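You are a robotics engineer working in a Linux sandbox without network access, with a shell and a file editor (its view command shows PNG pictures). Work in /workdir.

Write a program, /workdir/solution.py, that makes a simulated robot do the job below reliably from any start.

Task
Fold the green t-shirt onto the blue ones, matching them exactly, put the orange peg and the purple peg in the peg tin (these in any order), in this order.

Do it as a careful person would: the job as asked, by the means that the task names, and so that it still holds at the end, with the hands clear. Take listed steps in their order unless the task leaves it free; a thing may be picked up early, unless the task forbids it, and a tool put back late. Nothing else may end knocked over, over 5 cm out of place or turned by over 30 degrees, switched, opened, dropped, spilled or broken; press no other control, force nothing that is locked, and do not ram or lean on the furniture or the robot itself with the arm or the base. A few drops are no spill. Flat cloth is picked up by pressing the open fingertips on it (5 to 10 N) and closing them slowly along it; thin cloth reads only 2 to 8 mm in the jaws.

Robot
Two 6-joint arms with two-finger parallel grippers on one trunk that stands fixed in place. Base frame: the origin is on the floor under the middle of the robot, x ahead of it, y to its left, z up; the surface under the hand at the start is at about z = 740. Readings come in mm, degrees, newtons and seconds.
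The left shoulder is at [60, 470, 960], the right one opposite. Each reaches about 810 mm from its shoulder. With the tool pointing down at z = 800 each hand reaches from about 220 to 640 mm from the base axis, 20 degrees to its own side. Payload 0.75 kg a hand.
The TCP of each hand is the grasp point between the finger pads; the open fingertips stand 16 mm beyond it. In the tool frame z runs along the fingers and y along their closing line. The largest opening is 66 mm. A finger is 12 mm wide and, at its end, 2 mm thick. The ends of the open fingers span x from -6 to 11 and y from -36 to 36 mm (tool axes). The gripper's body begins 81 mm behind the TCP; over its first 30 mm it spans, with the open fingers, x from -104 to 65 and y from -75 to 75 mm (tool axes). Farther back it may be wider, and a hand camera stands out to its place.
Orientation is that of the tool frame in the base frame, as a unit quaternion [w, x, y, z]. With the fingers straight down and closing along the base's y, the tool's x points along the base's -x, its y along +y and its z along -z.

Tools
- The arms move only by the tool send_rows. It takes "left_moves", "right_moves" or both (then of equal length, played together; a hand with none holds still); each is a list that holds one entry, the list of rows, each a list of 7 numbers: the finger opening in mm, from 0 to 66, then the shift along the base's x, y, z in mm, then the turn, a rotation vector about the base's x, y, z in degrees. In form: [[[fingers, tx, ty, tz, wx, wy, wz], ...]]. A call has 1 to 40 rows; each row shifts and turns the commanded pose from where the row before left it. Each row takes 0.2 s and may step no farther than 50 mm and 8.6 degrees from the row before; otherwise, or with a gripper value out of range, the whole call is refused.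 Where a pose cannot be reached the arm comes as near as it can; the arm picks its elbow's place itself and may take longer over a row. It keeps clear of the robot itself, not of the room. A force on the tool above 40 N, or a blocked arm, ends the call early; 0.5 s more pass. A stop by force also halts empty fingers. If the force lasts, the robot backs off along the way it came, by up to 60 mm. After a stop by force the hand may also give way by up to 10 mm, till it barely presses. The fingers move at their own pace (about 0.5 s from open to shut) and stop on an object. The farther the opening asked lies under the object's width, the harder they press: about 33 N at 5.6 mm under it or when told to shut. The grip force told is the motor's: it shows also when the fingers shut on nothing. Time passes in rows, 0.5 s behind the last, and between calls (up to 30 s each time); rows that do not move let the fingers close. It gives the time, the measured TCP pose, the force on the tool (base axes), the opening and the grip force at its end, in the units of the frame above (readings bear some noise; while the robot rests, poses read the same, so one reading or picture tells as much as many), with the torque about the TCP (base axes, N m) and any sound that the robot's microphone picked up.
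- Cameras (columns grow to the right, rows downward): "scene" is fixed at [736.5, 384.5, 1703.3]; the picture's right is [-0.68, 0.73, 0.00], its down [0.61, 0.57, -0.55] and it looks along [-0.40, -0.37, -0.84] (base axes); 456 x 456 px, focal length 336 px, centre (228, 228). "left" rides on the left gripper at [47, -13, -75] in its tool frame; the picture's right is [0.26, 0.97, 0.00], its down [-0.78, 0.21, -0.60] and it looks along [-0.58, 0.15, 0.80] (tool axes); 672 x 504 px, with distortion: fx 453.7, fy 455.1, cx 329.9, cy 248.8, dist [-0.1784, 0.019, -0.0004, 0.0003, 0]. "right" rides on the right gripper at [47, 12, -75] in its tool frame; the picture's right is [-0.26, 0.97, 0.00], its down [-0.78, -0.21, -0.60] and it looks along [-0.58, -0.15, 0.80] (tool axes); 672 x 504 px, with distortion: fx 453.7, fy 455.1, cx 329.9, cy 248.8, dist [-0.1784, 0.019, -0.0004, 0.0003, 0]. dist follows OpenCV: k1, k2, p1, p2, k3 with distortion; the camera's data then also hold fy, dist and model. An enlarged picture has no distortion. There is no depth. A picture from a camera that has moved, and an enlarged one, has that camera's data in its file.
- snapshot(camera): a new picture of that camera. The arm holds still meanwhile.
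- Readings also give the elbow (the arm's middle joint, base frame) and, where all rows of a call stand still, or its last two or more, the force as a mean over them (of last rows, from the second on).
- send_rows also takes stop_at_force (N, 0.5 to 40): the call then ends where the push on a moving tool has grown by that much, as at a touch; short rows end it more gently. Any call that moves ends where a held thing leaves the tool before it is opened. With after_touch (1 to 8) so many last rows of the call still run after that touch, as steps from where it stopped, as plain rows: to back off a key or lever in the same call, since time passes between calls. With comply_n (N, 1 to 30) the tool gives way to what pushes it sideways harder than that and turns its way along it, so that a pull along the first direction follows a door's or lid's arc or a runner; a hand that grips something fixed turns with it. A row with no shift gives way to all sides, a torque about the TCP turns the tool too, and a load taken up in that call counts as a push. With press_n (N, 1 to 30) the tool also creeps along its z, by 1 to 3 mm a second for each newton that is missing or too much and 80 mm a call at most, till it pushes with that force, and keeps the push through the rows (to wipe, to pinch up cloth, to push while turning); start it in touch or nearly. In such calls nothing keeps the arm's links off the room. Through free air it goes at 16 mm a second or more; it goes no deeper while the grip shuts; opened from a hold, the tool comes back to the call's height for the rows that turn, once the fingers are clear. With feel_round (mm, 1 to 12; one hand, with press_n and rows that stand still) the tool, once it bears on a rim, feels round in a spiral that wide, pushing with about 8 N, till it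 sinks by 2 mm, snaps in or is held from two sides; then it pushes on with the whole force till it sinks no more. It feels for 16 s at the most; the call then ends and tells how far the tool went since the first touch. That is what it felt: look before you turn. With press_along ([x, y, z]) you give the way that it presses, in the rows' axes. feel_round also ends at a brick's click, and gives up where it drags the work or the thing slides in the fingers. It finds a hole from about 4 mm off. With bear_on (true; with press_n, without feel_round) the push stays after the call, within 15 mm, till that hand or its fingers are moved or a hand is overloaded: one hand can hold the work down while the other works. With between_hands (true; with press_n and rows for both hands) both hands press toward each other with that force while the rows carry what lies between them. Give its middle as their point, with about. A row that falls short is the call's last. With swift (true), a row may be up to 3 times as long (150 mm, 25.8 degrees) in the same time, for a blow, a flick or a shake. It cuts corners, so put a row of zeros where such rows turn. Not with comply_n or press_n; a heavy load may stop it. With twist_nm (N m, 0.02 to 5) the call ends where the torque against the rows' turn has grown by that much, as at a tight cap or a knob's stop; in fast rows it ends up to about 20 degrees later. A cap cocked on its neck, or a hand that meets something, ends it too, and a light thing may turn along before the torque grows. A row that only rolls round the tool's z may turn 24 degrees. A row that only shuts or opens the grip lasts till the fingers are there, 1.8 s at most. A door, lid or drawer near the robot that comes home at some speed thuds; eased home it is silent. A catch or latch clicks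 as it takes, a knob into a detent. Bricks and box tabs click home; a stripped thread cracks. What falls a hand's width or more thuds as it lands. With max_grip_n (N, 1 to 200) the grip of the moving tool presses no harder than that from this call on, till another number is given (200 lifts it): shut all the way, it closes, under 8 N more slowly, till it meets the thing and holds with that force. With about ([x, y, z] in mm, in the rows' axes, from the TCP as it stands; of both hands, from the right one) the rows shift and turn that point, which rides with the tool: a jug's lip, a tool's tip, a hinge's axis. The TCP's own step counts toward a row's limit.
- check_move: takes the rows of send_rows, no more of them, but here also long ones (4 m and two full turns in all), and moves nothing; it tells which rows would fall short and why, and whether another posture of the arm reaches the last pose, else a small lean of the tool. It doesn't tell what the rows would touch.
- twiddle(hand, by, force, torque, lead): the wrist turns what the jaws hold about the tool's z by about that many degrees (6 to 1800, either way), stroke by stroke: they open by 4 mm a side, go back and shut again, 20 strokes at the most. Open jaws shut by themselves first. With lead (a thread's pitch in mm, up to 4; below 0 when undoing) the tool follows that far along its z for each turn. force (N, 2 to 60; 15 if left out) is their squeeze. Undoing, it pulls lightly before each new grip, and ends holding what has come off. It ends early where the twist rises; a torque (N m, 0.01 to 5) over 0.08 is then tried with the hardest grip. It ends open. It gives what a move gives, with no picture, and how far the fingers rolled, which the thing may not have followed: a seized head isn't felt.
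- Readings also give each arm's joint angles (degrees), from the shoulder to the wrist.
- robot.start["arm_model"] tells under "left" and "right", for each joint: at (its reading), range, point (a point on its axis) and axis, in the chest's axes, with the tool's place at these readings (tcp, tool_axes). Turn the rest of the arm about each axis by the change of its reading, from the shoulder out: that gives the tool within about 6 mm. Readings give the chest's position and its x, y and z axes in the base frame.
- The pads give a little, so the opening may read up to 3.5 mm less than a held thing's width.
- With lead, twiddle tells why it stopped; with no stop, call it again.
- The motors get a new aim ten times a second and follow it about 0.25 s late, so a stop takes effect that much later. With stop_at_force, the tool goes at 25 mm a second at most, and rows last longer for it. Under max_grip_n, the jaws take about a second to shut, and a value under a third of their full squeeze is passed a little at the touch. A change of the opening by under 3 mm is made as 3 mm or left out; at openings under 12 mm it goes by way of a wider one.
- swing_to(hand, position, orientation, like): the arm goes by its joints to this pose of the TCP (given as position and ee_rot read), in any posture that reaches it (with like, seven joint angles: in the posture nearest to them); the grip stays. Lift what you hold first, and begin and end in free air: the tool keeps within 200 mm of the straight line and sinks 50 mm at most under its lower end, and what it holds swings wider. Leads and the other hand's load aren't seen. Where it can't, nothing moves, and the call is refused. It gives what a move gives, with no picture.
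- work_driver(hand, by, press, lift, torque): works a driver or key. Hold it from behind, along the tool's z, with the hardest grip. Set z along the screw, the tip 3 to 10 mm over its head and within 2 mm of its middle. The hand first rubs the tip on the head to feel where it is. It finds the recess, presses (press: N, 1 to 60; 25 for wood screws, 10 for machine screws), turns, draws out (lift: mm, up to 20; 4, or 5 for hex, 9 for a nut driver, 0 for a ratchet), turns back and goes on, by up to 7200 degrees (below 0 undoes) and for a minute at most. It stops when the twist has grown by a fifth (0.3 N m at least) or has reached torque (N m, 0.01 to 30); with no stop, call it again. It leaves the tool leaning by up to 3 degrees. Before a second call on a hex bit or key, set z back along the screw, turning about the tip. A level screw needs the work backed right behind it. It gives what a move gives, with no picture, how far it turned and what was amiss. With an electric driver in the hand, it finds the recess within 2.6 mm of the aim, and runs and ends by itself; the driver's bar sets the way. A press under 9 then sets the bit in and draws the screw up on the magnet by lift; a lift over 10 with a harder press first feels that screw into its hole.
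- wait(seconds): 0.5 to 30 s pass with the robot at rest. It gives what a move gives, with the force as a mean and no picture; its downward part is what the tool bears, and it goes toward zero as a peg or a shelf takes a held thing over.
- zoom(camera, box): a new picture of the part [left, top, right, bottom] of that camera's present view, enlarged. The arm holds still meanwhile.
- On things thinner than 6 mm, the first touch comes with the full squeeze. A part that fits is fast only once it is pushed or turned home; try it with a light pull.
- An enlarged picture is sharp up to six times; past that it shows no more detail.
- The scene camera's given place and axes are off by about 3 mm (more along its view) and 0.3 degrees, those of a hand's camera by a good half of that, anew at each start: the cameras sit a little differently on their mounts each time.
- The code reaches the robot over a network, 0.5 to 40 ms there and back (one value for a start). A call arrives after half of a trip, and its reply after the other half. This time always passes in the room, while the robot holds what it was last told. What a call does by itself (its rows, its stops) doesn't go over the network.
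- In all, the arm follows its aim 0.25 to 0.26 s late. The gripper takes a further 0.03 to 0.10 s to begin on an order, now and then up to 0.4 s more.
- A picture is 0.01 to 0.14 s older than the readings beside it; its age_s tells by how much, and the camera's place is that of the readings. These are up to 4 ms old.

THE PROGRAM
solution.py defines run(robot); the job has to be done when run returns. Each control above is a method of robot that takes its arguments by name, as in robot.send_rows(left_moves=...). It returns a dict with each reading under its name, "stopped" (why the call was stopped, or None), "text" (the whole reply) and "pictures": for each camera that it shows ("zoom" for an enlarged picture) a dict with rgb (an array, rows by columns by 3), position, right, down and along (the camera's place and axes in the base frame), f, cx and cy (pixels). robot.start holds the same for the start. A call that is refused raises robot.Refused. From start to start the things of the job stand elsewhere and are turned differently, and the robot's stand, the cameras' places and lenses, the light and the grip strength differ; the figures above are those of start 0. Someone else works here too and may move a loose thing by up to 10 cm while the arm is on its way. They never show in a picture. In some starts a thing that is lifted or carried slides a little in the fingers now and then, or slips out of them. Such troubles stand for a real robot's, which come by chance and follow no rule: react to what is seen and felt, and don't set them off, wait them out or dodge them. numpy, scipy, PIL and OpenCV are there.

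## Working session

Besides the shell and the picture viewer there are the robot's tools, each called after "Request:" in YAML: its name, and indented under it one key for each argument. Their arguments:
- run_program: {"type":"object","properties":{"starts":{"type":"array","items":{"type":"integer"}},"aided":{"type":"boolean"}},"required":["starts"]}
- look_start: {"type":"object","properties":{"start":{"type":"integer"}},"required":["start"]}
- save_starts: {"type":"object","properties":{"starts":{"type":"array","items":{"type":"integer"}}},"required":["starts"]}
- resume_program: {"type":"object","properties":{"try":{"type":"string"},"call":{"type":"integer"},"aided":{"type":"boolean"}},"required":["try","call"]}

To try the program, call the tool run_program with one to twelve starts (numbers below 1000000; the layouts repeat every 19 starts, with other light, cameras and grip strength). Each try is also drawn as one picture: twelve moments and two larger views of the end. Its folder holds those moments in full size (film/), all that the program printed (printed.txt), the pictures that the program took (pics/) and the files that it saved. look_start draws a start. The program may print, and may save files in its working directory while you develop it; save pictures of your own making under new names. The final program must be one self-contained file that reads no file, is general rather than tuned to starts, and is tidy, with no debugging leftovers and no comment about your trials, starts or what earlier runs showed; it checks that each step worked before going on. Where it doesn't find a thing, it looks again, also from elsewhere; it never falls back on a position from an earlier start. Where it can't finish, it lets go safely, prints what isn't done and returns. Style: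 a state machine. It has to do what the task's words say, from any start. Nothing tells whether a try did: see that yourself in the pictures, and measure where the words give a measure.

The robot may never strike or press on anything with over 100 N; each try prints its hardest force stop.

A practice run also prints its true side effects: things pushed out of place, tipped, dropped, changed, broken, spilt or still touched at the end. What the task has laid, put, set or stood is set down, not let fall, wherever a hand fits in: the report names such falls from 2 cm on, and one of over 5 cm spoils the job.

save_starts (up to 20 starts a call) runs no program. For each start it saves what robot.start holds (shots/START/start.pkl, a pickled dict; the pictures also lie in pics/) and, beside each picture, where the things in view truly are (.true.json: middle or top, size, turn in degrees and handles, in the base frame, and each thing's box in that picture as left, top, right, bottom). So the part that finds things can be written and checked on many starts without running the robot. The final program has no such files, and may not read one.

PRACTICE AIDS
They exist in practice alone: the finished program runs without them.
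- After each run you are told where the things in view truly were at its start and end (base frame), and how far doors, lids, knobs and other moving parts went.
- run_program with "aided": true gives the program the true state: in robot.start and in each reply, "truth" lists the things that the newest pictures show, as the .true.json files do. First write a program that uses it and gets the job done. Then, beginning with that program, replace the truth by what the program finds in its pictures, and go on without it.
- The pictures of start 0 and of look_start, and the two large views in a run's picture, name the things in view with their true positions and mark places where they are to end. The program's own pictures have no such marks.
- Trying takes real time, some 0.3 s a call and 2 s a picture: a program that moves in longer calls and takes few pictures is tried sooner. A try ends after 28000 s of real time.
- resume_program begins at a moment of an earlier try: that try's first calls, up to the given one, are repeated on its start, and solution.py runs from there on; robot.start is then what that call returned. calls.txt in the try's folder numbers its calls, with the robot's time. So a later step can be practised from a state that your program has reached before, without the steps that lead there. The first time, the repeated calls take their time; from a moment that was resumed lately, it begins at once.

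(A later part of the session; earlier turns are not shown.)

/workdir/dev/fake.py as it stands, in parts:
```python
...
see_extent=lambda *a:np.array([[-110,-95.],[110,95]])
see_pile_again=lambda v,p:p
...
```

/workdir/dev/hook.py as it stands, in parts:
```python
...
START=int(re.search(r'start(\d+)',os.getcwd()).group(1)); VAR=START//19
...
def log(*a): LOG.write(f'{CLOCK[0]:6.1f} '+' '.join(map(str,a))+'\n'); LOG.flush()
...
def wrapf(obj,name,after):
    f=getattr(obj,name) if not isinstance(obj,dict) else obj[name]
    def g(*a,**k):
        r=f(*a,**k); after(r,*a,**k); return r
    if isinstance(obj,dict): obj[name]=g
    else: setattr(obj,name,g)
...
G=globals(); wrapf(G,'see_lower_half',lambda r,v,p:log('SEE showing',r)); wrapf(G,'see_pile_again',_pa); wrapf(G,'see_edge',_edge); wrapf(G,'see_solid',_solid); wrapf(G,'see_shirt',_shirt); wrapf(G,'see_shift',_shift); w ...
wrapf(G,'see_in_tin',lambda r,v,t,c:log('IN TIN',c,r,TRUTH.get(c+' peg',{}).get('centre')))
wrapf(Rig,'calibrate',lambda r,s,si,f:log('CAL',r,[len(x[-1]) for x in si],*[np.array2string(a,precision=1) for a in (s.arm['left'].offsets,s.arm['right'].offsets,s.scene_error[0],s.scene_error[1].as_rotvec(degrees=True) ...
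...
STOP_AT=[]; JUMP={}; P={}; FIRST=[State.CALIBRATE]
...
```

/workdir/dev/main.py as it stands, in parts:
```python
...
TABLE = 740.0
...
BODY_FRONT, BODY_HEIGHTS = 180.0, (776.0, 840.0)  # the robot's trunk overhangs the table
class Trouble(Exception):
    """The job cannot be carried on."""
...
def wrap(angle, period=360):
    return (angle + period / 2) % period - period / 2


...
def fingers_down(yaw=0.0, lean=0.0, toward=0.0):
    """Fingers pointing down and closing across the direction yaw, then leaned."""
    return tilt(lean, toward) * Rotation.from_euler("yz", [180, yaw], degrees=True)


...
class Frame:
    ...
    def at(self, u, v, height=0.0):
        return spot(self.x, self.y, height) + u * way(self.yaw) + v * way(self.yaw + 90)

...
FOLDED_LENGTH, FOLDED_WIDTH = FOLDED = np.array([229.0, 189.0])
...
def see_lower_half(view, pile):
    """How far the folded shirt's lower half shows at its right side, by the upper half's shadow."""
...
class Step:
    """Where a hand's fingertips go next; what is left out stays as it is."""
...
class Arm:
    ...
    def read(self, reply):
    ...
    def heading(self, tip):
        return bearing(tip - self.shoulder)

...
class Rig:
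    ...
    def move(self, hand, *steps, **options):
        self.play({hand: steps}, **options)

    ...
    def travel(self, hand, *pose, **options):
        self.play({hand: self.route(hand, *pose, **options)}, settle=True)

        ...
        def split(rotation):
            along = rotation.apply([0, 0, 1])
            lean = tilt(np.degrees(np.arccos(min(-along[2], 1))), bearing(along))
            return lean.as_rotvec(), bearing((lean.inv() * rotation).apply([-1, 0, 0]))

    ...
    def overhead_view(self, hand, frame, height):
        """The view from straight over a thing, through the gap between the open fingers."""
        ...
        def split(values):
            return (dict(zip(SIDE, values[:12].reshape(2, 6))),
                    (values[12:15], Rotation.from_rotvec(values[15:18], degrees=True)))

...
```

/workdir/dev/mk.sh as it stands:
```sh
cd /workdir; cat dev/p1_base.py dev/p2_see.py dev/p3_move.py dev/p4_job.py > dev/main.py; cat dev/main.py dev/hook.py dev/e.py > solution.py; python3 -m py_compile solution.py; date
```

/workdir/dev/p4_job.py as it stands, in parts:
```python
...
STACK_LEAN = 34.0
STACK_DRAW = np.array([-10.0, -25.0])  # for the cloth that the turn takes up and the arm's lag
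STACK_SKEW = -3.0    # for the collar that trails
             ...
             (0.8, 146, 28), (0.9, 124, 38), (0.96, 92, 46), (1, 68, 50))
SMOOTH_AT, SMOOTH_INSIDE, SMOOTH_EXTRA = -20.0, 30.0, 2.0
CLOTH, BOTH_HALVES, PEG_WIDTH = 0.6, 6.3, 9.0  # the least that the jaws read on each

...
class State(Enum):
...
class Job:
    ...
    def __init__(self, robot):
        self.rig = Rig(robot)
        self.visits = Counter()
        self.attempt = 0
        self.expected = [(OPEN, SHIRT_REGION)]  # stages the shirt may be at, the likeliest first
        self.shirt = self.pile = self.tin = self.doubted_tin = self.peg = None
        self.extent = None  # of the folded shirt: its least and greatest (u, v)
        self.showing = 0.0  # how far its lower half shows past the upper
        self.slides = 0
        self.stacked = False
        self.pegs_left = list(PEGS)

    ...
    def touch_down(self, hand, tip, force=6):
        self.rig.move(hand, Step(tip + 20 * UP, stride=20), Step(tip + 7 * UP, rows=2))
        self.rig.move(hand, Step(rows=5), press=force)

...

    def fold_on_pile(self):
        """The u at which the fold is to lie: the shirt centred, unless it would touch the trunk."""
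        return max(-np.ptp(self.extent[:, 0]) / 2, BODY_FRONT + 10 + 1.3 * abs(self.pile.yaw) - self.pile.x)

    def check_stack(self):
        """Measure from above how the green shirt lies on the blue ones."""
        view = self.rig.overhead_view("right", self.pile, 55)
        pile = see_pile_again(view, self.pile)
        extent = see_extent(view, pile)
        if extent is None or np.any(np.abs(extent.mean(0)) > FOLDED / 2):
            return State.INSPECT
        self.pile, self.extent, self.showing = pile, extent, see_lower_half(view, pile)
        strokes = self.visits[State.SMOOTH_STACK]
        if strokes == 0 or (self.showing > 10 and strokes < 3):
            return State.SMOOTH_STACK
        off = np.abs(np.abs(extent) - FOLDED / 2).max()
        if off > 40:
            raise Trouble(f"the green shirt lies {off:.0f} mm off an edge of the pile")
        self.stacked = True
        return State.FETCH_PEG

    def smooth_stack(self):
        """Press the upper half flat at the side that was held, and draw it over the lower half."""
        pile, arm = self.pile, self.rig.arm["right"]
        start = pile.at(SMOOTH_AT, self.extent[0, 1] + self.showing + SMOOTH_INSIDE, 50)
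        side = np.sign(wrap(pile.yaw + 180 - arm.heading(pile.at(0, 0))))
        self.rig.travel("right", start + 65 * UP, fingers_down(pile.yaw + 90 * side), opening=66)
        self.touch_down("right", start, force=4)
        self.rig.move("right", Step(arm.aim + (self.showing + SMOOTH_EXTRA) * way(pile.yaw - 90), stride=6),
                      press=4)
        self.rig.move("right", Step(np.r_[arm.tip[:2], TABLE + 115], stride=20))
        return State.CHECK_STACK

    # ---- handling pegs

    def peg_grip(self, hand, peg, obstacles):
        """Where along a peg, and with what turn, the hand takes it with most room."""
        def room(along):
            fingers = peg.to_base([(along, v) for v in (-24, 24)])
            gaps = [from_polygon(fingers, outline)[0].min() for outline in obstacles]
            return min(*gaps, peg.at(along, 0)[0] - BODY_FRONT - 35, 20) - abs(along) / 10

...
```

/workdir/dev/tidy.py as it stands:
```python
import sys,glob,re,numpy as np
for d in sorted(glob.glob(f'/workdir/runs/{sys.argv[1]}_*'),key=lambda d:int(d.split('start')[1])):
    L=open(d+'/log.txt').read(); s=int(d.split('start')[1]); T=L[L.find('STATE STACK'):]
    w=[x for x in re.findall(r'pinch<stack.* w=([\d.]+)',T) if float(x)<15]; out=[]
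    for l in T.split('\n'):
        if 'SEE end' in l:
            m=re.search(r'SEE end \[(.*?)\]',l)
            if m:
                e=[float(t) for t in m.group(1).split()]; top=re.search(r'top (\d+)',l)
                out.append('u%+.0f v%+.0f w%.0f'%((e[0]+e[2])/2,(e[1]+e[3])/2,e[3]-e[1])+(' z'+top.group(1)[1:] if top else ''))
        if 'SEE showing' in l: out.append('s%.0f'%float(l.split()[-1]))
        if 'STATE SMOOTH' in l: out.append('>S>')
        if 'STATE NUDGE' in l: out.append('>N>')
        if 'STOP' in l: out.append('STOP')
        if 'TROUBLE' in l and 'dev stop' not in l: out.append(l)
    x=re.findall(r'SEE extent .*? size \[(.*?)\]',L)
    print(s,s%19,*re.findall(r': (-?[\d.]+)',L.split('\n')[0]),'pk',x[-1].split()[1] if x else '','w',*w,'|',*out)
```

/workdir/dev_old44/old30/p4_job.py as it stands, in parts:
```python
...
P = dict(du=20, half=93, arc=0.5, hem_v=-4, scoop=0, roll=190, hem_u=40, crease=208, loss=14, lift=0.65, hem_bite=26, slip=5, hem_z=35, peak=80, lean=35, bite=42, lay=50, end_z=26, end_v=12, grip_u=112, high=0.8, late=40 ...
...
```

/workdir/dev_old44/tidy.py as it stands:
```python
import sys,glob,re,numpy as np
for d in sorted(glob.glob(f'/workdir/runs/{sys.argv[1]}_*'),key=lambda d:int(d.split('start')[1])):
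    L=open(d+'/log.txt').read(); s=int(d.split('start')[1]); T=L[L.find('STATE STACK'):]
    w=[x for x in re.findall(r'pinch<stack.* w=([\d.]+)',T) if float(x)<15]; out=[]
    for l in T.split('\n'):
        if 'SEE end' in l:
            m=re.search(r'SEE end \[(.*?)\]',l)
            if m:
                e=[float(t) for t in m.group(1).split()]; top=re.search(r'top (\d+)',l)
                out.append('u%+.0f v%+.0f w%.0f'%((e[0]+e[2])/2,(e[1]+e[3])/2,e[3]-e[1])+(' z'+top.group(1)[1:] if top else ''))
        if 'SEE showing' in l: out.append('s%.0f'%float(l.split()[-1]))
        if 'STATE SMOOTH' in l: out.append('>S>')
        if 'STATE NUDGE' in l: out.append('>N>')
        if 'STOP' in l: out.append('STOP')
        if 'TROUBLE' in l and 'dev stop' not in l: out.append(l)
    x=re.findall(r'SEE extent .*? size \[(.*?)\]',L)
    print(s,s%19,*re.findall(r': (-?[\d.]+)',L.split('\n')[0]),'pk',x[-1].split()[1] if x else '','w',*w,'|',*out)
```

View /workdir/pics/v.png

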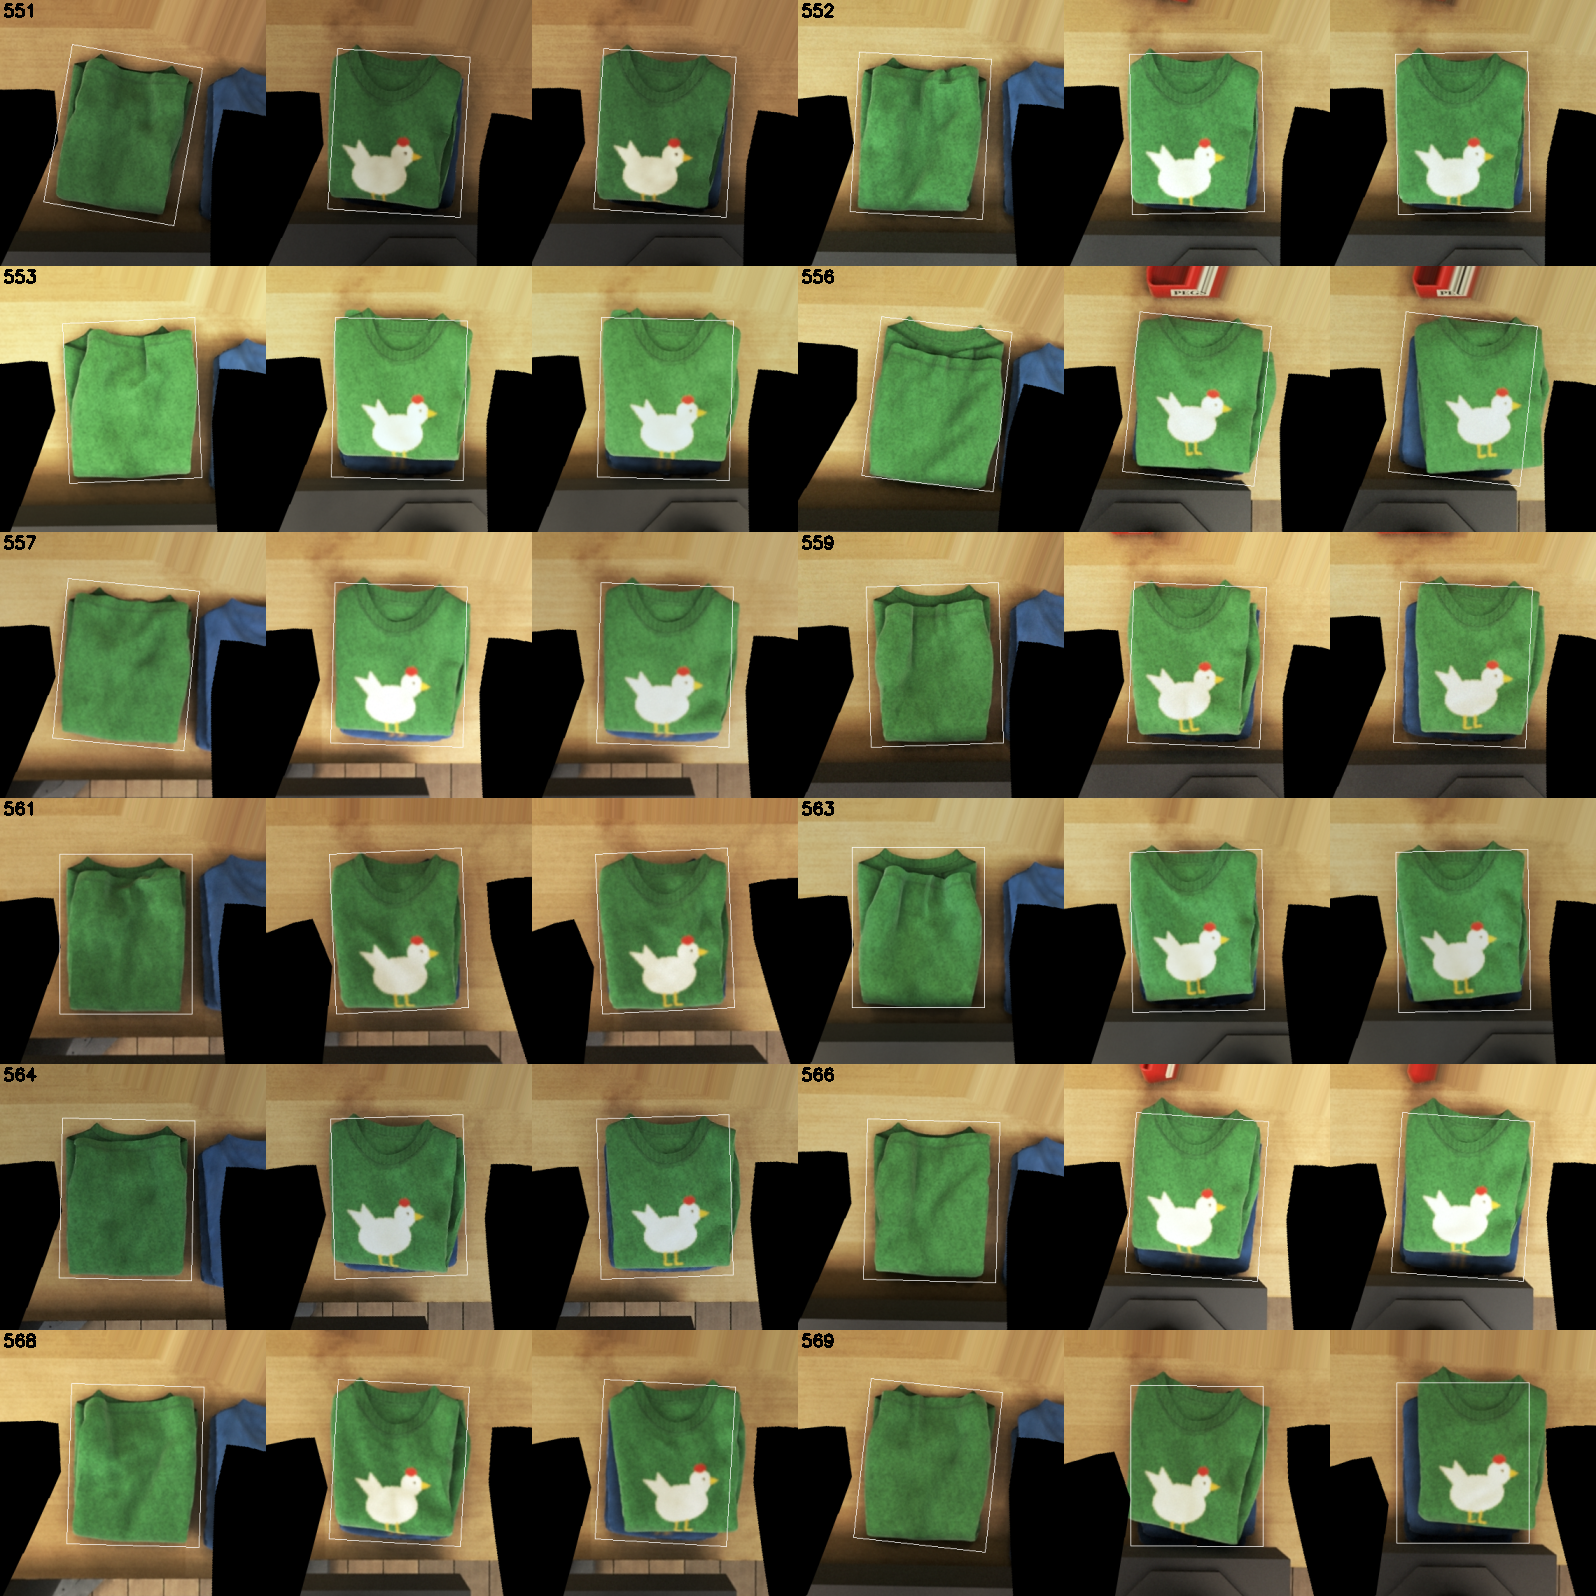

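```bash
cd /workdir; python3 - <<'E'
p='dev/p4_job.py'; s=open(p).read()
s=s.replace("SMOOTH_AT, SMOOTH_INSIDE, SMOOTH_EXTRA = -20.0, 30.0, 2.0\n","MOST_STROKES = 4\n")
s=s.replace("        self.showing = 0.0  # how far its lower half shows past the upper\n","        self.stroke = None  # over the stack: where to press and how far to draw, as (u, v)\n")
a=s.index("    def fold_on_pile(self):"); b=s.index("    # ---- handling pegs")
s=s[:a]+'''    def fold_on_pile(self):
        """The u at which the fold is to lie: the shirt centred, unless it might touch the trunk."""
        gap = max(self.pile.x - FOLDED_LENGTH / 2 - BODY_FRONT, 0)
        inset = 9 + 1.3 * abs(self.pile.yaw) - gap / 2
        return max(-np.ptp(self.extent[:, 0]) / 2, inset - FOLDED_LENGTH / 2)

    def next_stroke(self, showing):
        """The stroke that the stack needs most, or None.

        The first flattens the side that was held. Drawn to that side, the shirt follows by about
        half the way, and its upper half a little farther, covering what shows of the lower.
        """
        middle, (fold, side) = self.extent.mean(0), self.extent[0]
        across = min(max(3 * (showing - 8), 2 * middle[1], 0), np.clip(2 * (middle[1] + 10), 0, 28))
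        along = self.fold_on_pile() - fold
        if self.visits[State.SMOOTH_STACK] == 0 or across > max(10, abs(along)):
            return (-20, side + showing + 30), (0, -across)
        if abs(along) > 8:
            return middle + (np.copysign(30, along), 0), (along + np.copysign(6, along), 0)
        return None

    def check_stack(self):
        """Measure from above how the green shirt lies on the blue ones."""
        view = self.rig.overhead_view("right", self.pile, 55)
        pile = see_pile_again(view, self.pile)
        extent = see_extent(view, pile)
        if extent is None or np.any(np.abs(extent.mean(0)) > FOLDED / 2):
            return State.INSPECT
        self.pile, self.extent = pile, extent
        self.stroke = self.next_stroke(see_lower_half(view, pile))
        if self.stroke and self.visits[State.SMOOTH_STACK] < MOST_STROKES:
            return State.SMOOTH_STACK
        off = np.abs(np.abs(extent) - FOLDED / 2).max()
        if off > 40:
            raise Trouble(f"the green shirt lies {off:.0f} mm off an edge of the pile")
        self.stacked = True
        return State.FETCH_PEG

    def smooth_stack(self):
        """Press the open fingertips on the stack, one behind the other, and draw it a little."""
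        (start, draw), pile, arm = self.stroke, self.pile, self.rig.arm["right"]
        side = np.sign(wrap(pile.yaw + 180 - arm.heading(pile.at(0, 0))))
        self.rig.travel("right", pile.at(*start, 115), fingers_down(pile.yaw + 90 * side), opening=66)
        self.touch_down("right", pile.at(*start, 50), force=4)
        self.rig.move("right", Step(arm.aim + pile.at(*draw) - pile.at(0, 0), stride=6), press=4)
        self.rig.move("right", Step(np.r_[arm.tip[:2], TABLE + 115], stride=20))
        return State.CHECK_STACK

'''+s[b:]
s=s.replace("np.array([-10.0, -25.0])","np.array([-11.0, -21.0])")
open(p,'w').write(s)
p='dev/hook.py'; s=open(p).read()
s=s.replace("wrapf(G,'see_in_tin'","wrapf(Job,'next_stroke',lambda r,j,sh:log('STROKE','none' if r is None else '(%.0f,%.0f)'%tuple(r[1]),'fold %.0f want %.0f'%(j.extent[0,0],j.fold_on_pile())))\nwrapf(G,'see_in_tin'")
open(p,'w').write(s)
p='dev/tidy.py'; s=open(p).read()
s=s.replace("out.append('u%+.0f v%+.0f w%.0f'%((e[0]+e[2])/2,(e[1]+e[3])/2,e[3]-e[1])","out.append('n%+.0f f%+.0f v%+.0f w%.0f'%(-114.5-e[0],e[2]-114.5,(e[1]+e[3])/2,e[3]-e[1])")
s=s.replace("        if 'STATE SMOOTH' in l: out.append('>S>')\n","        if 'STROKE' in l: st=l.split()[2]\n        if 'STATE SMOOTH' in l: out.append('>'+st+'>')\n")
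open(p,'w').write(s)
E
cat > dev/e.py <<'E'
def setup():
    STOP_AT.append('FETCH_PEG')
    k=START%19
    P.update(STACK_DRAW=np.array([-11.+(14 if k in (0,2,5,15,6) else -16 if k in (10,13,17,1) else 0),-21.]))
E
sh dev/mk.sh; cat dev/fake.py | head -40
```

```text
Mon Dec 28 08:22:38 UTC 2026
"""offline kinematic dry run: python3 dev/fake.py LAYOUT  (ideal arm, pictures are the start's)"""
import sys,os,pickle,builtins,copy
k=int(sys.argv[1]); d=f'/tmp/x_start{k}'; os.makedirs(d,exist_ok=True); os.chdir(d); os.system('rm -f top_* mark_*')
exec(open('/workdir/solution.py').read())
class Fake:
    class Refused(Exception): pass
    def __init__(s):
        s.start=pickle.load(open(f'/workdir/shots/{k%19}/start.pkl','rb')); s.r=dict(s.start); s.k={h:Arm(h,s.start) for h in SIDE}; s.worst=0
    def send_rows(s,**kw):
        for h in SIDE:
            for r in kw.get(h+'_moves',[[]])[0]:
                assert np.linalg.norm(r[1:4])<=50 and np.linalg.norm(r[4:])<=8.6 and 0<=r[0]<=66,r
            if h+'_moves' in kw:
                a=JOB[0].rig.arm[h]; p,R,_=a.forward(a.aim_joints); q=Rotation.from_matrix(R).as_quat(); n=len(kw[h+'_moves'][0])
                s.r[h+'_position']=list(p); s.r[h+'_ee_rot']=[q[3],*q[:3]]; j=np.zeros(7); j[JOINTS]=a.aim_joints; s.r[h+'_joint angles']=list(j)
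                s.r[h+'_width']=max(a.opening,15 if JOB[0].stacked else 7)
        s.r['clock']+=.2*n+.5; return dict(s.r)
    def zoom(s,**kw): return dict(pictures=dict(zoom=s.start['pictures']['scene']))
    def snapshot(s,camera): return dict(pictures={camera:s.start['pictures']['scene']})
_row=Arm.row
def row(s,tip,turn,o):
    q0=s.aim_joints.copy(); r=_row(s,tip,turn,o); p,R,_=s.forward(s.aim_joints); e=np.linalg.norm(p+R@FINGERTIPS-tip); er=np.degrees((Rotation.from_matrix(R)*s.within_reach(tip,turn)[1].inv()).magnitude())
    c=tip+Rotation.from_matrix(R).apply(HAND_CORNERS); hit=((c[:,0]<190)&(c[:,2]<848)).any() or c[:,2].min()<748
    if e>2 or er>3 or hit or np.abs(s.aim_joints-q0).max()>26: log('   !!',s.hand,tip,s.aim_joints,f'e={e:.0f} er={er:.0f} dq={np.abs(s.aim_joints-q0).max():.0f} hit={hit} low={c[:,2].min():.0f}')
    return r
Arm.row=row
_fs=see_shirt
def see_shirt(v,stage):
    s=JOB[0]
    if stage is OPEN:
        r=_fs(v,stage)
        if s.shirt is not None: r.frame=s.shirt.frame.shifted(s.pull_needed())
        return r
    f=s.shirt.frame; mid=v.corner+np.array(v.hue.shape)/2
    return Shirt(stage,f if stage is not PACKET else Frame(*mid,s.pile.yaw if s.pile else f.yaw),np.array([88.]*stage.widths),1)
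Job.room_for=lambda s,p:100
Rig.calibrate=lambda *a:True
see_edge=lambda *a:np.zeros(3)
see_shift=lambda *a:np.zeros(3)
see_extent=lambda *a:np.array([[-110,-95.],[110,95]])
```

Request:
run_program:
  starts: [570,571,572,575,576,578,580,582,583,585,587,588]
  aided: true

```text
start 570: the program ran to its end; ended at 242 s after 130 calls; force stops 0; side effects: none; picture: runs/046_start570/film.png
truly, at the start (base frame, mm): green t-shirt middle [413.0, -20.0, 742.0], its own corners (two of the hem, then the upper outer ends) [[182.0, -187.0, 742.0], [182.0, 146.0, 742.0], [528.0, 232.0, 743.0], [528.0, -272.0, 743.0]], the middle of its top edge [616.0, -20.0, 742.0], 100% lying open; orange peg middle [314.0, 396.0, 748.0], turned 149.0 degrees; wash tin top [575.0, -424.0, 744.0], turned -77.0 degrees; purple peg middle [386.0, 224.0, 748.0], turned -138.0 degrees; folded blue t-shirt middle [295.0, -439.0, 771.0], turned -93.0 degrees; folded blue t-shirt middle [293.0, -439.0, 750.0], turned -96.0 degrees; peg tin middle [575.0, -424.0, 762.0], turned -77.0 degrees
truly, at the end (base frame, mm): green t-shirt middle [306.0, -432.0, 795.0], its own corners (two of the hem, then the upper outer ends) [[413.0, -373.0, 784.0], [400.0, -485.0, 793.0], [341.0, -365.0, 795.0], [337.0, -449.0, 791.0]], the middle of its top edge [404.0, -441.0, 788.0], 25% lying open; orange peg middle [314.0, 396.0, 748.0], turned 149.0 degrees; wash tin top [575.0, -424.0, 744.0], turned -77.0 degrees; purple peg middle [386.0, 224.0, 748.0], turned -138.0 degrees; folded blue t-shirt middle [295.0, -439.0, 771.0], turned -93.0 degrees; folded blue t-shirt middle [293.0, -439.0, 750.0], turned -96.0 degrees

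start 571: the program ran to its end; ended at 233 s after 127 calls; force stops 0; side effects: none; picture: runs/046_start571/film.png
truly, at the start (base frame, mm): green t-shirt middle [424.0, -20.0, 742.0], its own corners (two of the hem, then the upper outer ends) [[193.0, -187.0, 742.0], [193.0, 146.0, 742.0], [539.0, 232.0, 743.0], [538.0, -272.0, 743.0]], the middle of its top edge [627.0, -20.0, 742.0], 100% lying open; orange peg middle [334.0, 308.0, 748.0], turned -90.0 degrees; wash tin top [569.0, -369.0, 744.0], turned -101.0 degrees; purple peg middle [605.0, 288.0, 748.0], turned -101.0 degrees; peg tin middle [569.0, -369.0, 762.0], turned -101.0 degrees; folded blue t-shirt middle [307.0, -436.0, 771.0], turned -89.0 degrees; folded blue t-shirt middle [305.0, -433.0, 750.0], turned -91.0 degrees
truly, at the end (base frame, mm): green t-shirt middle [291.0, -422.0, 796.0], its own corners (two of the hem, then the upper outer ends) [[390.0, -362.0, 787.0], [374.0, -478.0, 787.0], [326.0, -378.0, 794.0], [318.0, -452.0, 793.0]], the middle of its top edge [392.0, -454.0, 791.0], 25% lying open; orange peg middle [334.0, 308.0, 748.0], turned -90.0 degrees; wash tin top [569.0, -369.0, 744.0], turned -101.0 degrees; purple peg middle [605.0, 288.0, 748.0], turned -101.0 degrees; folded blue t-shirt middle [307.0, -436.0, 771.0], turned -89.0 degrees; folded blue t-shirt middle [305.0, -433.0, 750.0], turned -91.0 degrees

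start 572: the program ran to its end; ended at 203 s after 109 calls; force stops 0; side effects: none; picture: runs/046_start572/film.png
truly, at the start (base frame, mm): green t-shirt middle [413.0, -20.0, 742.0], its own corners (two of the hem, then the upper outer ends) [[182.0, -187.0, 742.0], [182.0, 146.0, 742.0], [528.0, 232.0, 743.0], [528.0, -272.0, 743.0]], the middle of its top edge [616.0, -20.0, 742.0], 100% lying open; orange peg middle [287.0, 395.0, 748.0], turned 141.0 degrees; wash tin top [592.0, -334.0, 744.0], turned -86.0 degrees; purple peg middle [367.0, 300.0, 748.0], turned -8.0 degrees; folded blue t-shirt middle [295.0, -421.0, 771.0], turned -92.0 degrees; folded blue t-shirt middle [294.0, -421.0, 750.0], turned -95.0 degrees; peg tin middle [592.0, -334.0, 762.0], turned -86.0 degrees
truly, at the end (base frame, mm): green t-shirt middle [303.0, -430.0, 796.0], its own corners (two of the hem, then the upper outer ends) [[387.0, -367.0, 787.0], [390.0, -488.0, 788.0], [321.0, -374.0, 796.0], [331.0, -439.0, 791.0]], the middle of its top edge [408.0, -417.0, 788.0], 24% lying open; orange peg middle [287.0, 395.0, 748.0], turned 141.0 degrees; wash tin top [592.0, -334.0, 744.0], turned -86.0 degrees; purple peg middle [367.0, 300.0, 748.0], turned -8.0 degrees; folded blue t-shirt middle [295.0, -422.0, 771.0], turned -92.0 degrees; folded blue t-shirt middle [294.0, -421.0, 750.0], turned -95.0 degrees

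start 575: the program ran to its end; ended at 233 s after 126 calls; force stops 0; side effects: none; picture: runs/046_start575/film.png
truly, at the start (base frame, mm): green t-shirt middle [413.0, -120.0, 742.0], its own corners (two of the hem, then the upper outer ends) [[181.0, -287.0, 742.0], [182.0, 46.0, 742.0], [528.0, 132.0, 743.0], [528.0, -373.0, 743.0]], the middle of its top edge [616.0, -120.0, 742.0], 100% lying open; orange peg middle [336.0, 382.0, 748.0], turned -137.0 degrees; wash tin top [509.0, -520.0, 744.0], turned -89.0 degrees; purple peg middle [229.0, 132.0, 748.0], turned -179.0 degrees
truly, at the end (base frame, mm): green t-shirt middle [307.0, -542.0, 793.0], its own corners (two of the hem, then the upper outer ends) [[386.0, -481.0, 786.0], [369.0, -604.0, 787.0], [346.0, -483.0, 790.0], [352.0, -570.0, 790.0]], the middle of its top edge [418.0, -541.0, 775.0], 28% lying open; orange peg middle [336.0, 382.0, 748.0], turned -137.0 degrees; wash tin top [509.0, -520.0, 744.0], turned -89.0 degrees; purple peg middle [289.0, 248.0, 748.0], turned -179.0 degrees; folded blue t-shirt middle [299.0, -535.0, 771.0], turned -96.0 degrees; folded blue t-shirt middle [297.0, -537.0, 750.0], turned -98.0 degrees; peg tin middle [509.0, -520.0, 762.0], turned -89.0 degrees

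start 576: the program ran to its end; ended at 288 s after 159 calls; force stops 0; side effects: none; picture: runs/046_start576/film.png
truly, at the start (base frame, mm): green t-shirt middle [463.0, -120.0, 742.0], its own corners (two of the hem, then the upper outer ends) [[231.0, -287.0, 742.0], [232.0, 46.0, 742.0], [578.0, 132.0, 743.0], [578.0, -373.0, 743.0]], the middle of its top edge [666.0, -120.0, 742.0], 100% lying open; orange peg middle [288.0, 130.0, 748.0], turned 6.0 degrees; wash tin top [663.0, -448.0, 744.0], turned -58.0 degrees; purple peg middle [430.0, 161.0, 748.0], turned -80.0 degrees; folded blue t-shirt middle [345.0, -565.0, 771.0], turned -92.0 degrees; folded blue t-shirt middle [344.0, -564.0, 750.0], turned -94.0 degrees
truly, at the end (base frame, mm): green t-shirt middle [351.0, -576.0, 794.0], its own corners (two of the hem, then the upper outer ends) [[456.0, -501.0, 788.0], [444.0, -649.0, 784.0], [390.0, -519.0, 796.0], [377.0, -597.0, 791.0]], the middle of its top edge [450.0, -564.0, 788.0], 27% lying open; wash tin top [663.0, -448.0, 744.0], turned -58.0 degrees; purple peg middle [418.0, 309.0, 748.0], turned -80.0 degrees; folded blue t-shirt middle [345.0, -565.0, 771.0], turned -92.0 degrees; folded blue t-shirt middle [344.0, -564.0, 750.0], turned -94.0 degrees

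start 578: the program ran to its end; ended at 240 s after 137 calls; force stops 0; side effects: none; picture: runs/046_start578/film.png
truly, at the start (base frame, mm): green t-shirt middle [413.0, -20.0, 742.0], its own corners (two of the hem, then the upper outer ends) [[182.0, -187.0, 742.0], [182.0, 146.0, 742.0], [528.0, 232.0, 743.0], [528.0, -272.0, 743.0]], the middle of its top edge [616.0, -20.0, 742.0], 100% lying open; orange peg middle [311.0, 220.0, 748.0], turned 22.0 degrees; wash tin top [560.0, -358.0, 744.0], turned -89.0 degrees; purple peg middle [409.0, 325.0, 748.0], turned -80.0 degrees
truly, at the end (base frame, mm): green t-shirt middle [306.0, -430.0, 795.0], its own corners (two of the hem, then the upper outer ends) [[402.0, -358.0, 786.0], [386.0, -476.0, 788.0], [352.0, -384.0, 786.0], [334.0, -462.0, 792.0]], the middle of its top edge [406.0, -448.0, 787.0], 27% lying open; orange peg middle [298.0, 394.0, 748.0], turned 24.0 degrees; wash tin top [560.0, -358.0, 744.0], turned -89.0 degrees; purple peg middle [409.0, 325.0, 748.0], turned -80.0 degrees; folded blue t-shirt middle [304.0, -436.0, 771.0], turned -93.0 degrees; folded blue t-shirt middle [303.0, -436.0, 750.0], turned -96.0 degrees

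start 580: the program ran to its end; ended at 315 s after 149 calls; force stops 0; side effects: none; picture: runs/046_start580/film.png
truly, at the start (base frame, mm): green t-shirt middle [440.0, -49.0, 742.0], its own corners (two of the hem, then the upper outer ends) [[204.0, -209.0, 742.0], [214.0, 124.0, 742.0], [562.0, 199.0, 743.0], [547.0, -305.0, 743.0]], the middle of its top edge [643.0, -55.0, 742.0], 100% lying open; orange peg middle [319.0, 309.0, 748.0], turned 98.0 degrees; wash tin top [670.0, -386.0, 744.0], turned -96.0 degrees; purple peg middle [525.0, 334.0, 748.0], turned -103.0 degrees
truly, at the end (base frame, mm): green t-shirt middle [338.0, -476.0, 795.0], its own corners (two of the hem, then the upper outer ends) [[439.0, -434.0, 790.0], [426.0, -510.0, 788.0], [375.0, -420.0, 793.0], [363.0, -497.0, 791.0]], the middle of its top edge [443.0, -473.0, 790.0], 26% lying open; orange peg middle [319.0, 309.0, 748.0], turned 98.0 degrees; wash tin top [670.0, -386.0, 744.0], turned -96.0 degrees; purple peg middle [525.0, 334.0, 748.0], turned -103.0 degrees; folded blue t-shirt middle [346.0, -473.0, 771.0], turned -88.0 degrees; folded blue t-shirt middle [345.0, -470.0, 750.0], turned -91.0 degrees

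start 582: the program ran to its end; ended at 285 s after 155 calls; force stops 0; side effects: none; picture: runs/046_start582/film.png
truly, at the start (base frame, mm): green t-shirt middle [413.0, -20.0, 742.0], its own corners (two of the hem, then the upper outer ends) [[182.0, -187.0, 742.0], [182.0, 146.0, 742.0], [528.0, 232.0, 743.0], [528.0, -272.0, 743.0]], the middle of its top edge [616.0, -20.0, 742.0], 100% lying open; orange peg middle [284.0, 188.0, 748.0], turned 148.0 degrees; wash tin top [559.0, -361.0, 744.0], turned -90.0 degrees; purple peg middle [538.0, 329.0, 748.0], turned 50.0 degrees; folded blue t-shirt middle [295.0, -390.0, 771.0], turned -89.0 degrees; folded blue t-shirt middle [293.0, -387.0, 750.0], turned -92.0 degrees; peg tin middle [559.0, -361.0, 762.0], turned -90.0 degrees
truly, at the end (base frame, mm): green t-shirt middle [293.0, -388.0, 795.0], its own corners (two of the hem, then the upper outer ends) [[383.0, -316.0, 787.0], [390.0, -433.0, 788.0], [320.0, -331.0, 797.0], [323.0, -412.0, 792.0]], the middle of its top edge [396.0, -380.0, 789.0], 24% lying open; wash tin top [559.0, -361.0, 744.0], turned -90.0 degrees; purple peg middle [480.0, 361.0, 748.0], turned 49.0 degrees; folded blue t-shirt middle [295.0, -391.0, 771.0], turned -89.0 degrees; folded blue t-shirt middle [293.0, -387.0, 750.0], turned -92.0 degrees

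start 583: the program ran to its end; ended at 281 s after 156 calls; force stops 0; side effects: none; picture: runs/046_start583/film.png
truly, at the start (base frame, mm): green t-shirt middle [485.0, -169.0, 742.0], its own corners (two of the hem, then the upper outer ends) [[250.0, -330.0, 742.0], [257.0, 2.0, 742.0], [606.0, 80.0, 743.0], [594.0, -424.0, 743.0]], the middle of its top edge [688.0, -174.0, 742.0], 100% lying open; orange peg middle [401.0, 99.0, 748.0], turned 128.0 degrees; wash tin top [652.0, -477.0, 744.0], turned -83.0 degrees; purple peg middle [359.0, 218.0, 748.0], turned -62.0 degrees; folded blue t-shirt middle [358.0, -564.0, 771.0], turned -89.0 degrees; folded blue t-shirt middle [356.0, -561.0, 750.0], turned -91.0 degrees; peg tin middle [652.0, -477.0, 762.0], turned -83.0 degrees
truly, at the end (base frame, mm): green t-shirt middle [345.0, -552.0, 792.0], its own corners (two of the hem, then the upper outer ends) [[459.0, -488.0, 787.0], [411.0, -692.0, 745.0], [383.0, -506.0, 786.0], [361.0, -591.0, 790.0]], the middle of its top edge [448.0, -560.0, 789.0], 30% lying open; orange peg middle [414.0, 336.0, 748.0], turned 129.0 degrees; wash tin top [652.0, -477.0, 744.0], turned -83.0 degrees; purple peg middle [295.0, 282.0, 748.0], turned -62.0 degrees; folded blue t-shirt middle [358.0, -565.0, 771.0], turned -89.0 degrees; folded blue t-shirt middle [356.0, -561.0, 750.0], turned -91.0 degrees

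start 585: the program ran to its end; ended at 300 s after 159 calls; force stops 0; side effects: none; picture: runs/046_start585/film.png
truly, at the start (base frame, mm): green t-shirt middle [413.0, -120.0, 742.0], its own corners (two of the hem, then the upper outer ends) [[181.0, -287.0, 742.0], [182.0, 46.0, 742.0], [528.0, 132.0, 743.0], [528.0, -373.0, 743.0]], the middle of its top edge [616.0, -120.0, 742.0], 100% lying open; orange peg middle [354.0, 138.0, 748.0], turned -2.0 degrees; purple peg middle [423.0, 241.0, 748.0], turned -148.0 degrees; folded blue t-shirt middle [295.0, -513.0, 771.0], turned -93.0 degrees; folded blue t-shirt middle [293.0, -513.0, 750.0], turned -96.0 degrees; peg tin middle [532.0, -481.0, 762.0], turned -78.0 degrees
truly, at the end (base frame, mm): green t-shirt middle [306.0, -510.0, 794.0], its own corners (two of the hem, then the upper outer ends) [[413.0, -457.0, 785.0], [386.0, -588.0, 787.0], [355.0, -462.0, 796.0], [328.0, -525.0, 791.0]], the middle of its top edge [403.0, -511.0, 792.0], 26% lying open; orange peg middle [302.0, 278.0, 748.0], turned -5.0 degrees; wash tin top [532.0, -481.0, 744.0], turned -78.0 degrees; purple peg middle [423.0, 241.0, 748.0], turned -148.0 degrees; folded blue t-shirt middle [295.0, -513.0, 771.0], turned -93.0 degrees; folded blue t-shirt middle [293.0, -513.0, 750.0], turned -96.0 degrees; peg tin middle [532.0, -481.0, 762.0], turned -78.0 degrees

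start 587: the program ran to its end; ended at 245 s after 130 calls; force stops 0; side effects: none; picture: runs/046_start587/film.png
truly, at the start (base frame, mm): green t-shirt middle [480.0, -72.0, 742.0], its own corners (two of the hem, then the upper outer ends) [[240.0, -226.0, 742.0], [258.0, 107.0, 742.0], [604.0, 173.0, 743.0], [582.0, -329.0, 743.0]], the middle of its top edge [683.0, -82.0, 742.0], 100% lying open; orange peg middle [267.0, 279.0, 748.0], turned 96.0 degrees; wash tin top [620.0, -440.0, 744.0], turned -79.0 degrees; purple peg middle [433.0, 344.0, 748.0], turned 36.0 degrees
truly, at the end (base frame, mm): green t-shirt middle [328.0, -501.0, 795.0], its own corners (two of the hem, then the upper outer ends) [[417.0, -447.0, 787.0], [398.0, -573.0, 788.0], [369.0, -450.0, 795.0], [356.0, -525.0, 791.0]], the middle of its top edge [439.0, -512.0, 784.0], 26% lying open; orange peg middle [267.0, 279.0, 748.0], turned 96.0 degrees; wash tin top [620.0, -440.0, 744.0], turned -79.0 degrees; purple peg middle [433.0, 344.0, 748.0], turned 36.0 degrees; folded blue t-shirt middle [342.0, -512.0, 771.0], turned -93.0 degrees; folded blue t-shirt middle [341.0, -511.0, 750.0], turned -96.0 degrees

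start 588: the program ran to its end; ended at 300 s after 165 calls; force stops 0; side effects: none; picture: runs/046_start588/film.png
truly, at the start (base frame, mm): green t-shirt middle [413.0, -70.0, 742.0], its own corners (two of the hem, then the upper outer ends) [[181.0, -237.0, 742.0], [182.0, 96.0, 742.0], [528.0, 182.0, 743.0], [528.0, -323.0, 743.0]], the middle of its top edge [616.0, -70.0, 742.0], 100% lying open; orange peg middle [290.0, 143.0, 748.0], turned -10.0 degrees; wash tin top [564.0, -460.0, 744.0], turned -86.0 degrees; purple peg middle [454.0, 206.0, 748.0], turned 23.0 degrees; folded blue t-shirt middle [299.0, -485.0, 771.0], turned -90.0 degrees; folded blue t-shirt middle [283.0, -481.0, 750.0], turned -92.0 degrees; peg tin middle [564.0, -460.0, 762.0], turned -86.0 degrees
truly, at the end (base frame, mm): green t-shirt middle [299.0, -489.0, 794.0], its own corners (two of the hem, then the upper outer ends) [[401.0, -439.0, 788.0], [391.0, -564.0, 788.0], [329.0, -446.0, 787.0], [318.0, -515.0, 790.0]], the middle of its top edge [401.0, -488.0, 789.0], 27% lying open; orange peg middle [310.0, 248.0, 748.0], turned -10.0 degrees; wash tin top [564.0, -460.0, 744.0], turned -86.0 degrees; purple peg middle [446.0, 310.0, 748.0], turned 22.0 degrees; folded blue t-shirt middle [299.0, -485.0, 771.0], turned -90.0 degrees; folded blue t-shirt middle [283.0, -481.0, 750.0], turned -92.0 degrees
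```

```bash
cd /workdir; python3 dev/tidy.py 046; python3 dev/hemo.py 046; python3 dev/seq.py 046 - 266x6 extent:-1 end:0 end:-1
```

```text
570 0 pk 168. w 8.0 | n-26 f+14 v+12 w183 z22 s13 >(0,-23)> n-24 f+12 v+8 w179 z19 s7 >(0,-15)> n-24 f+10 v+6 w180 z20 s5 >(-19,0)> n-24 f+8 v+6 w179 z18 s7 >(0,-13)> n-24 f+8 v+6 w179 z18 s5
571 1 pk 176. w 8.1 | n+8 f-10 v+20 w186 z27 s0 >(0,-28)> n+8 f-10 v+16 w191 z17 s0 >(0,-28)> n+8 f-10 v+14 w195 z17 s0 >(0,-28)> n+8 f-8 v+10 w198 z18 s0 >(0,-20)> n+8 f-8 v+6 w199 z19 s0
572 2 pk 173. w 8.2 | n-16 f+14 v+16 w195 z23 s10 >(0,-28)> n-16 f+14 v-6 w196 z23 s5
575 5 pk 183. w 8.1 | n-16 f+6 v+7 w206 z29 s16 >(0,-24)> n-14 f+6 v-5 w204 z18 s10
576 6 pk 183. w 8.3 | n-20 f+6 v+0 w199 z23 s15 >(0,-21)> n-16 f+8 v-9 w202 z16 s10 >(-18,0)> n-14 f+2 v-10 w200 z16 s10 >(-15,0)> n-14 f+2 v-11 w198 z16 s11
578 8 pk 186. w 7.0 | n-14 f-6 v+10 w195 z26 s0 >(0,-21)> n-14 f-0 v+6 w199 z19 s0 >(0,-13)> n-12 f-0 v+5 w200 z19 s0 >(0,-10)> n-12 f-0 v+4 w201 z19 s0
580 10 pk 181. w 4.2 6.5 | n+2 f-16 v-2 w195 z28 s11 >(0,-9)> n+2 f-16 v-6 w195 z21 s8 >(15,0)> n-2 f-10 v-6 w193 z24 s9
582 12 pk 176. w 7.2 | n-10 f-2 v+16 w190 z24 s9 >(0,-28)> n-8 f+0 v+6 w185 z17 s0 >(0,-13)> n-8 f+0 v+4 w184 z19 s0
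583 13 pk 201. w 7.0 | n+2 f-10 v-0 w227 z22 s26 >(0,-19)> n-0 f-10 v-4 w225 z17 s24 >(0,-11)> n-2 f-10 v-6 w222 z17 s22
585 15 pk 185. w 7.8 | n-26 f+18 v+2 w198 z25 s8 >(0,-4)> n-26 f+18 v+2 w197 z16 s9 >(-18,0)> n-22 f+16 v+0 w194 z16 s10 >(-15,0)> n-20 f+10 v-1 w192 z20 s10
587 17 pk 180. w 7.9 | n+24 f-18 v+12 w194 z30 s9 >(0,-24)> n+16 f-18 v+3 w192 z23 s0 >(23,0)> n+10 f-12 v+3 w190 z26 s0 >(17,0)> n+8 f-12 v+3 w190 z26 s0 >(16,0)> n+8 f-10 v+3 w190 z26 s0
588 18 pk 184. w 4.3 8.7 | n-14 f+4 v-6 w199 z32 s11 >(0,-7)> n-16 f+4 v-8 w197 z18 s9
046 570  0 land -8 w [68.0, 91.0] scene err  +5 drift  -1 tips-est  -8 hem-tips  -8 sep  86 off H -10 X  -6 E  -3 gap 108 106 113 top 822 8.0
046 571  1 land -8 w [64.0, 89.0] scene err  -6 drift  +2 tips-est  -7 hem-tips  +6 sep  77 off H  -9 X  -9 E  +2 gap 105 102 115 top 827 8.1
046 572  2 land -8 w [66.0, 87.0] scene err  +4 drift  -1 tips-est  -9 hem-tips  -2 sep  86 off H  -6 X  -4 E -15 gap 112 105 120 top 823 8.2
046 575  5 land -8 w [69.0, 90.0] scene err  -6 drift  +1 tips-est  -7 hem-tips  -4 sep  94 off H -18 X -17 E  -6 gap 104 101 123 top 829 8.1
046 576  6 land -8 w [80.0, 94.0] scene err  +5 drift  +1 tips-est  -7 hem-tips  +6 sep 104 off H  +4 X  +4 E -18 gap 134 126 152 top 823 8.3
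046 578  8 land -8 w [76.0, 96.0] scene err  +7 drift  +2 tips-est  -6 hem-tips  -4 sep  93 off H  -5 X  -6 E +18 gap 123 118 113 top 826 7.0
046 580 10 land -8 w [75.0, 95.0] scene err  +7 drift  +7 tips-est -11 hem-tips  +6 sep  86 off H  -6 X  -4 E  -2 gap  58  61  78 top 828 4.2 6.5
046 582 12 land -8 w [65.0, 93.0] scene err  +8 drift  +3 tips-est -10 hem-tips  +2 sep  79 off H  -2 X  -2 E -16 gap 106 101 118 top 824 7.2
046 583 13 land -8 w [86.0, 100.0] scene err  +5 drift  +0 tips-est  -6 hem-tips  +8 sep 130 off H  +7 X  +9 E -35 gap 152 155 206 top 822 7.0
046 585 15 land -8 w [75.0, 97.0] scene err  +1 drift  -1 tips-est  -8 hem-tips  +6 sep 100 off H  +0 X  +2 E -18 gap 119 111 134 top 825 7.8
046 587 17 land -8 w [69.0, 90.0] scene err +10 drift  +4 tips-est  -7 hem-tips  +4 sep  75 off H  +2 X  -1 E -10 gap 113 110 127 top 830 7.9
046 588 18 land -8 w [79.0, 97.0] scene err  +6 drift  +5 tips-est  -5 hem-tips  +4 sep 100 off H  +0 X  +2 E -16 gap 121 112 128 top 832 4.3 8.7
[ 3.8  1.8  0.3  2.2  4.5 -7.3] [ 4.9  2.4  1.6  4.9  6.5 18. ]
```

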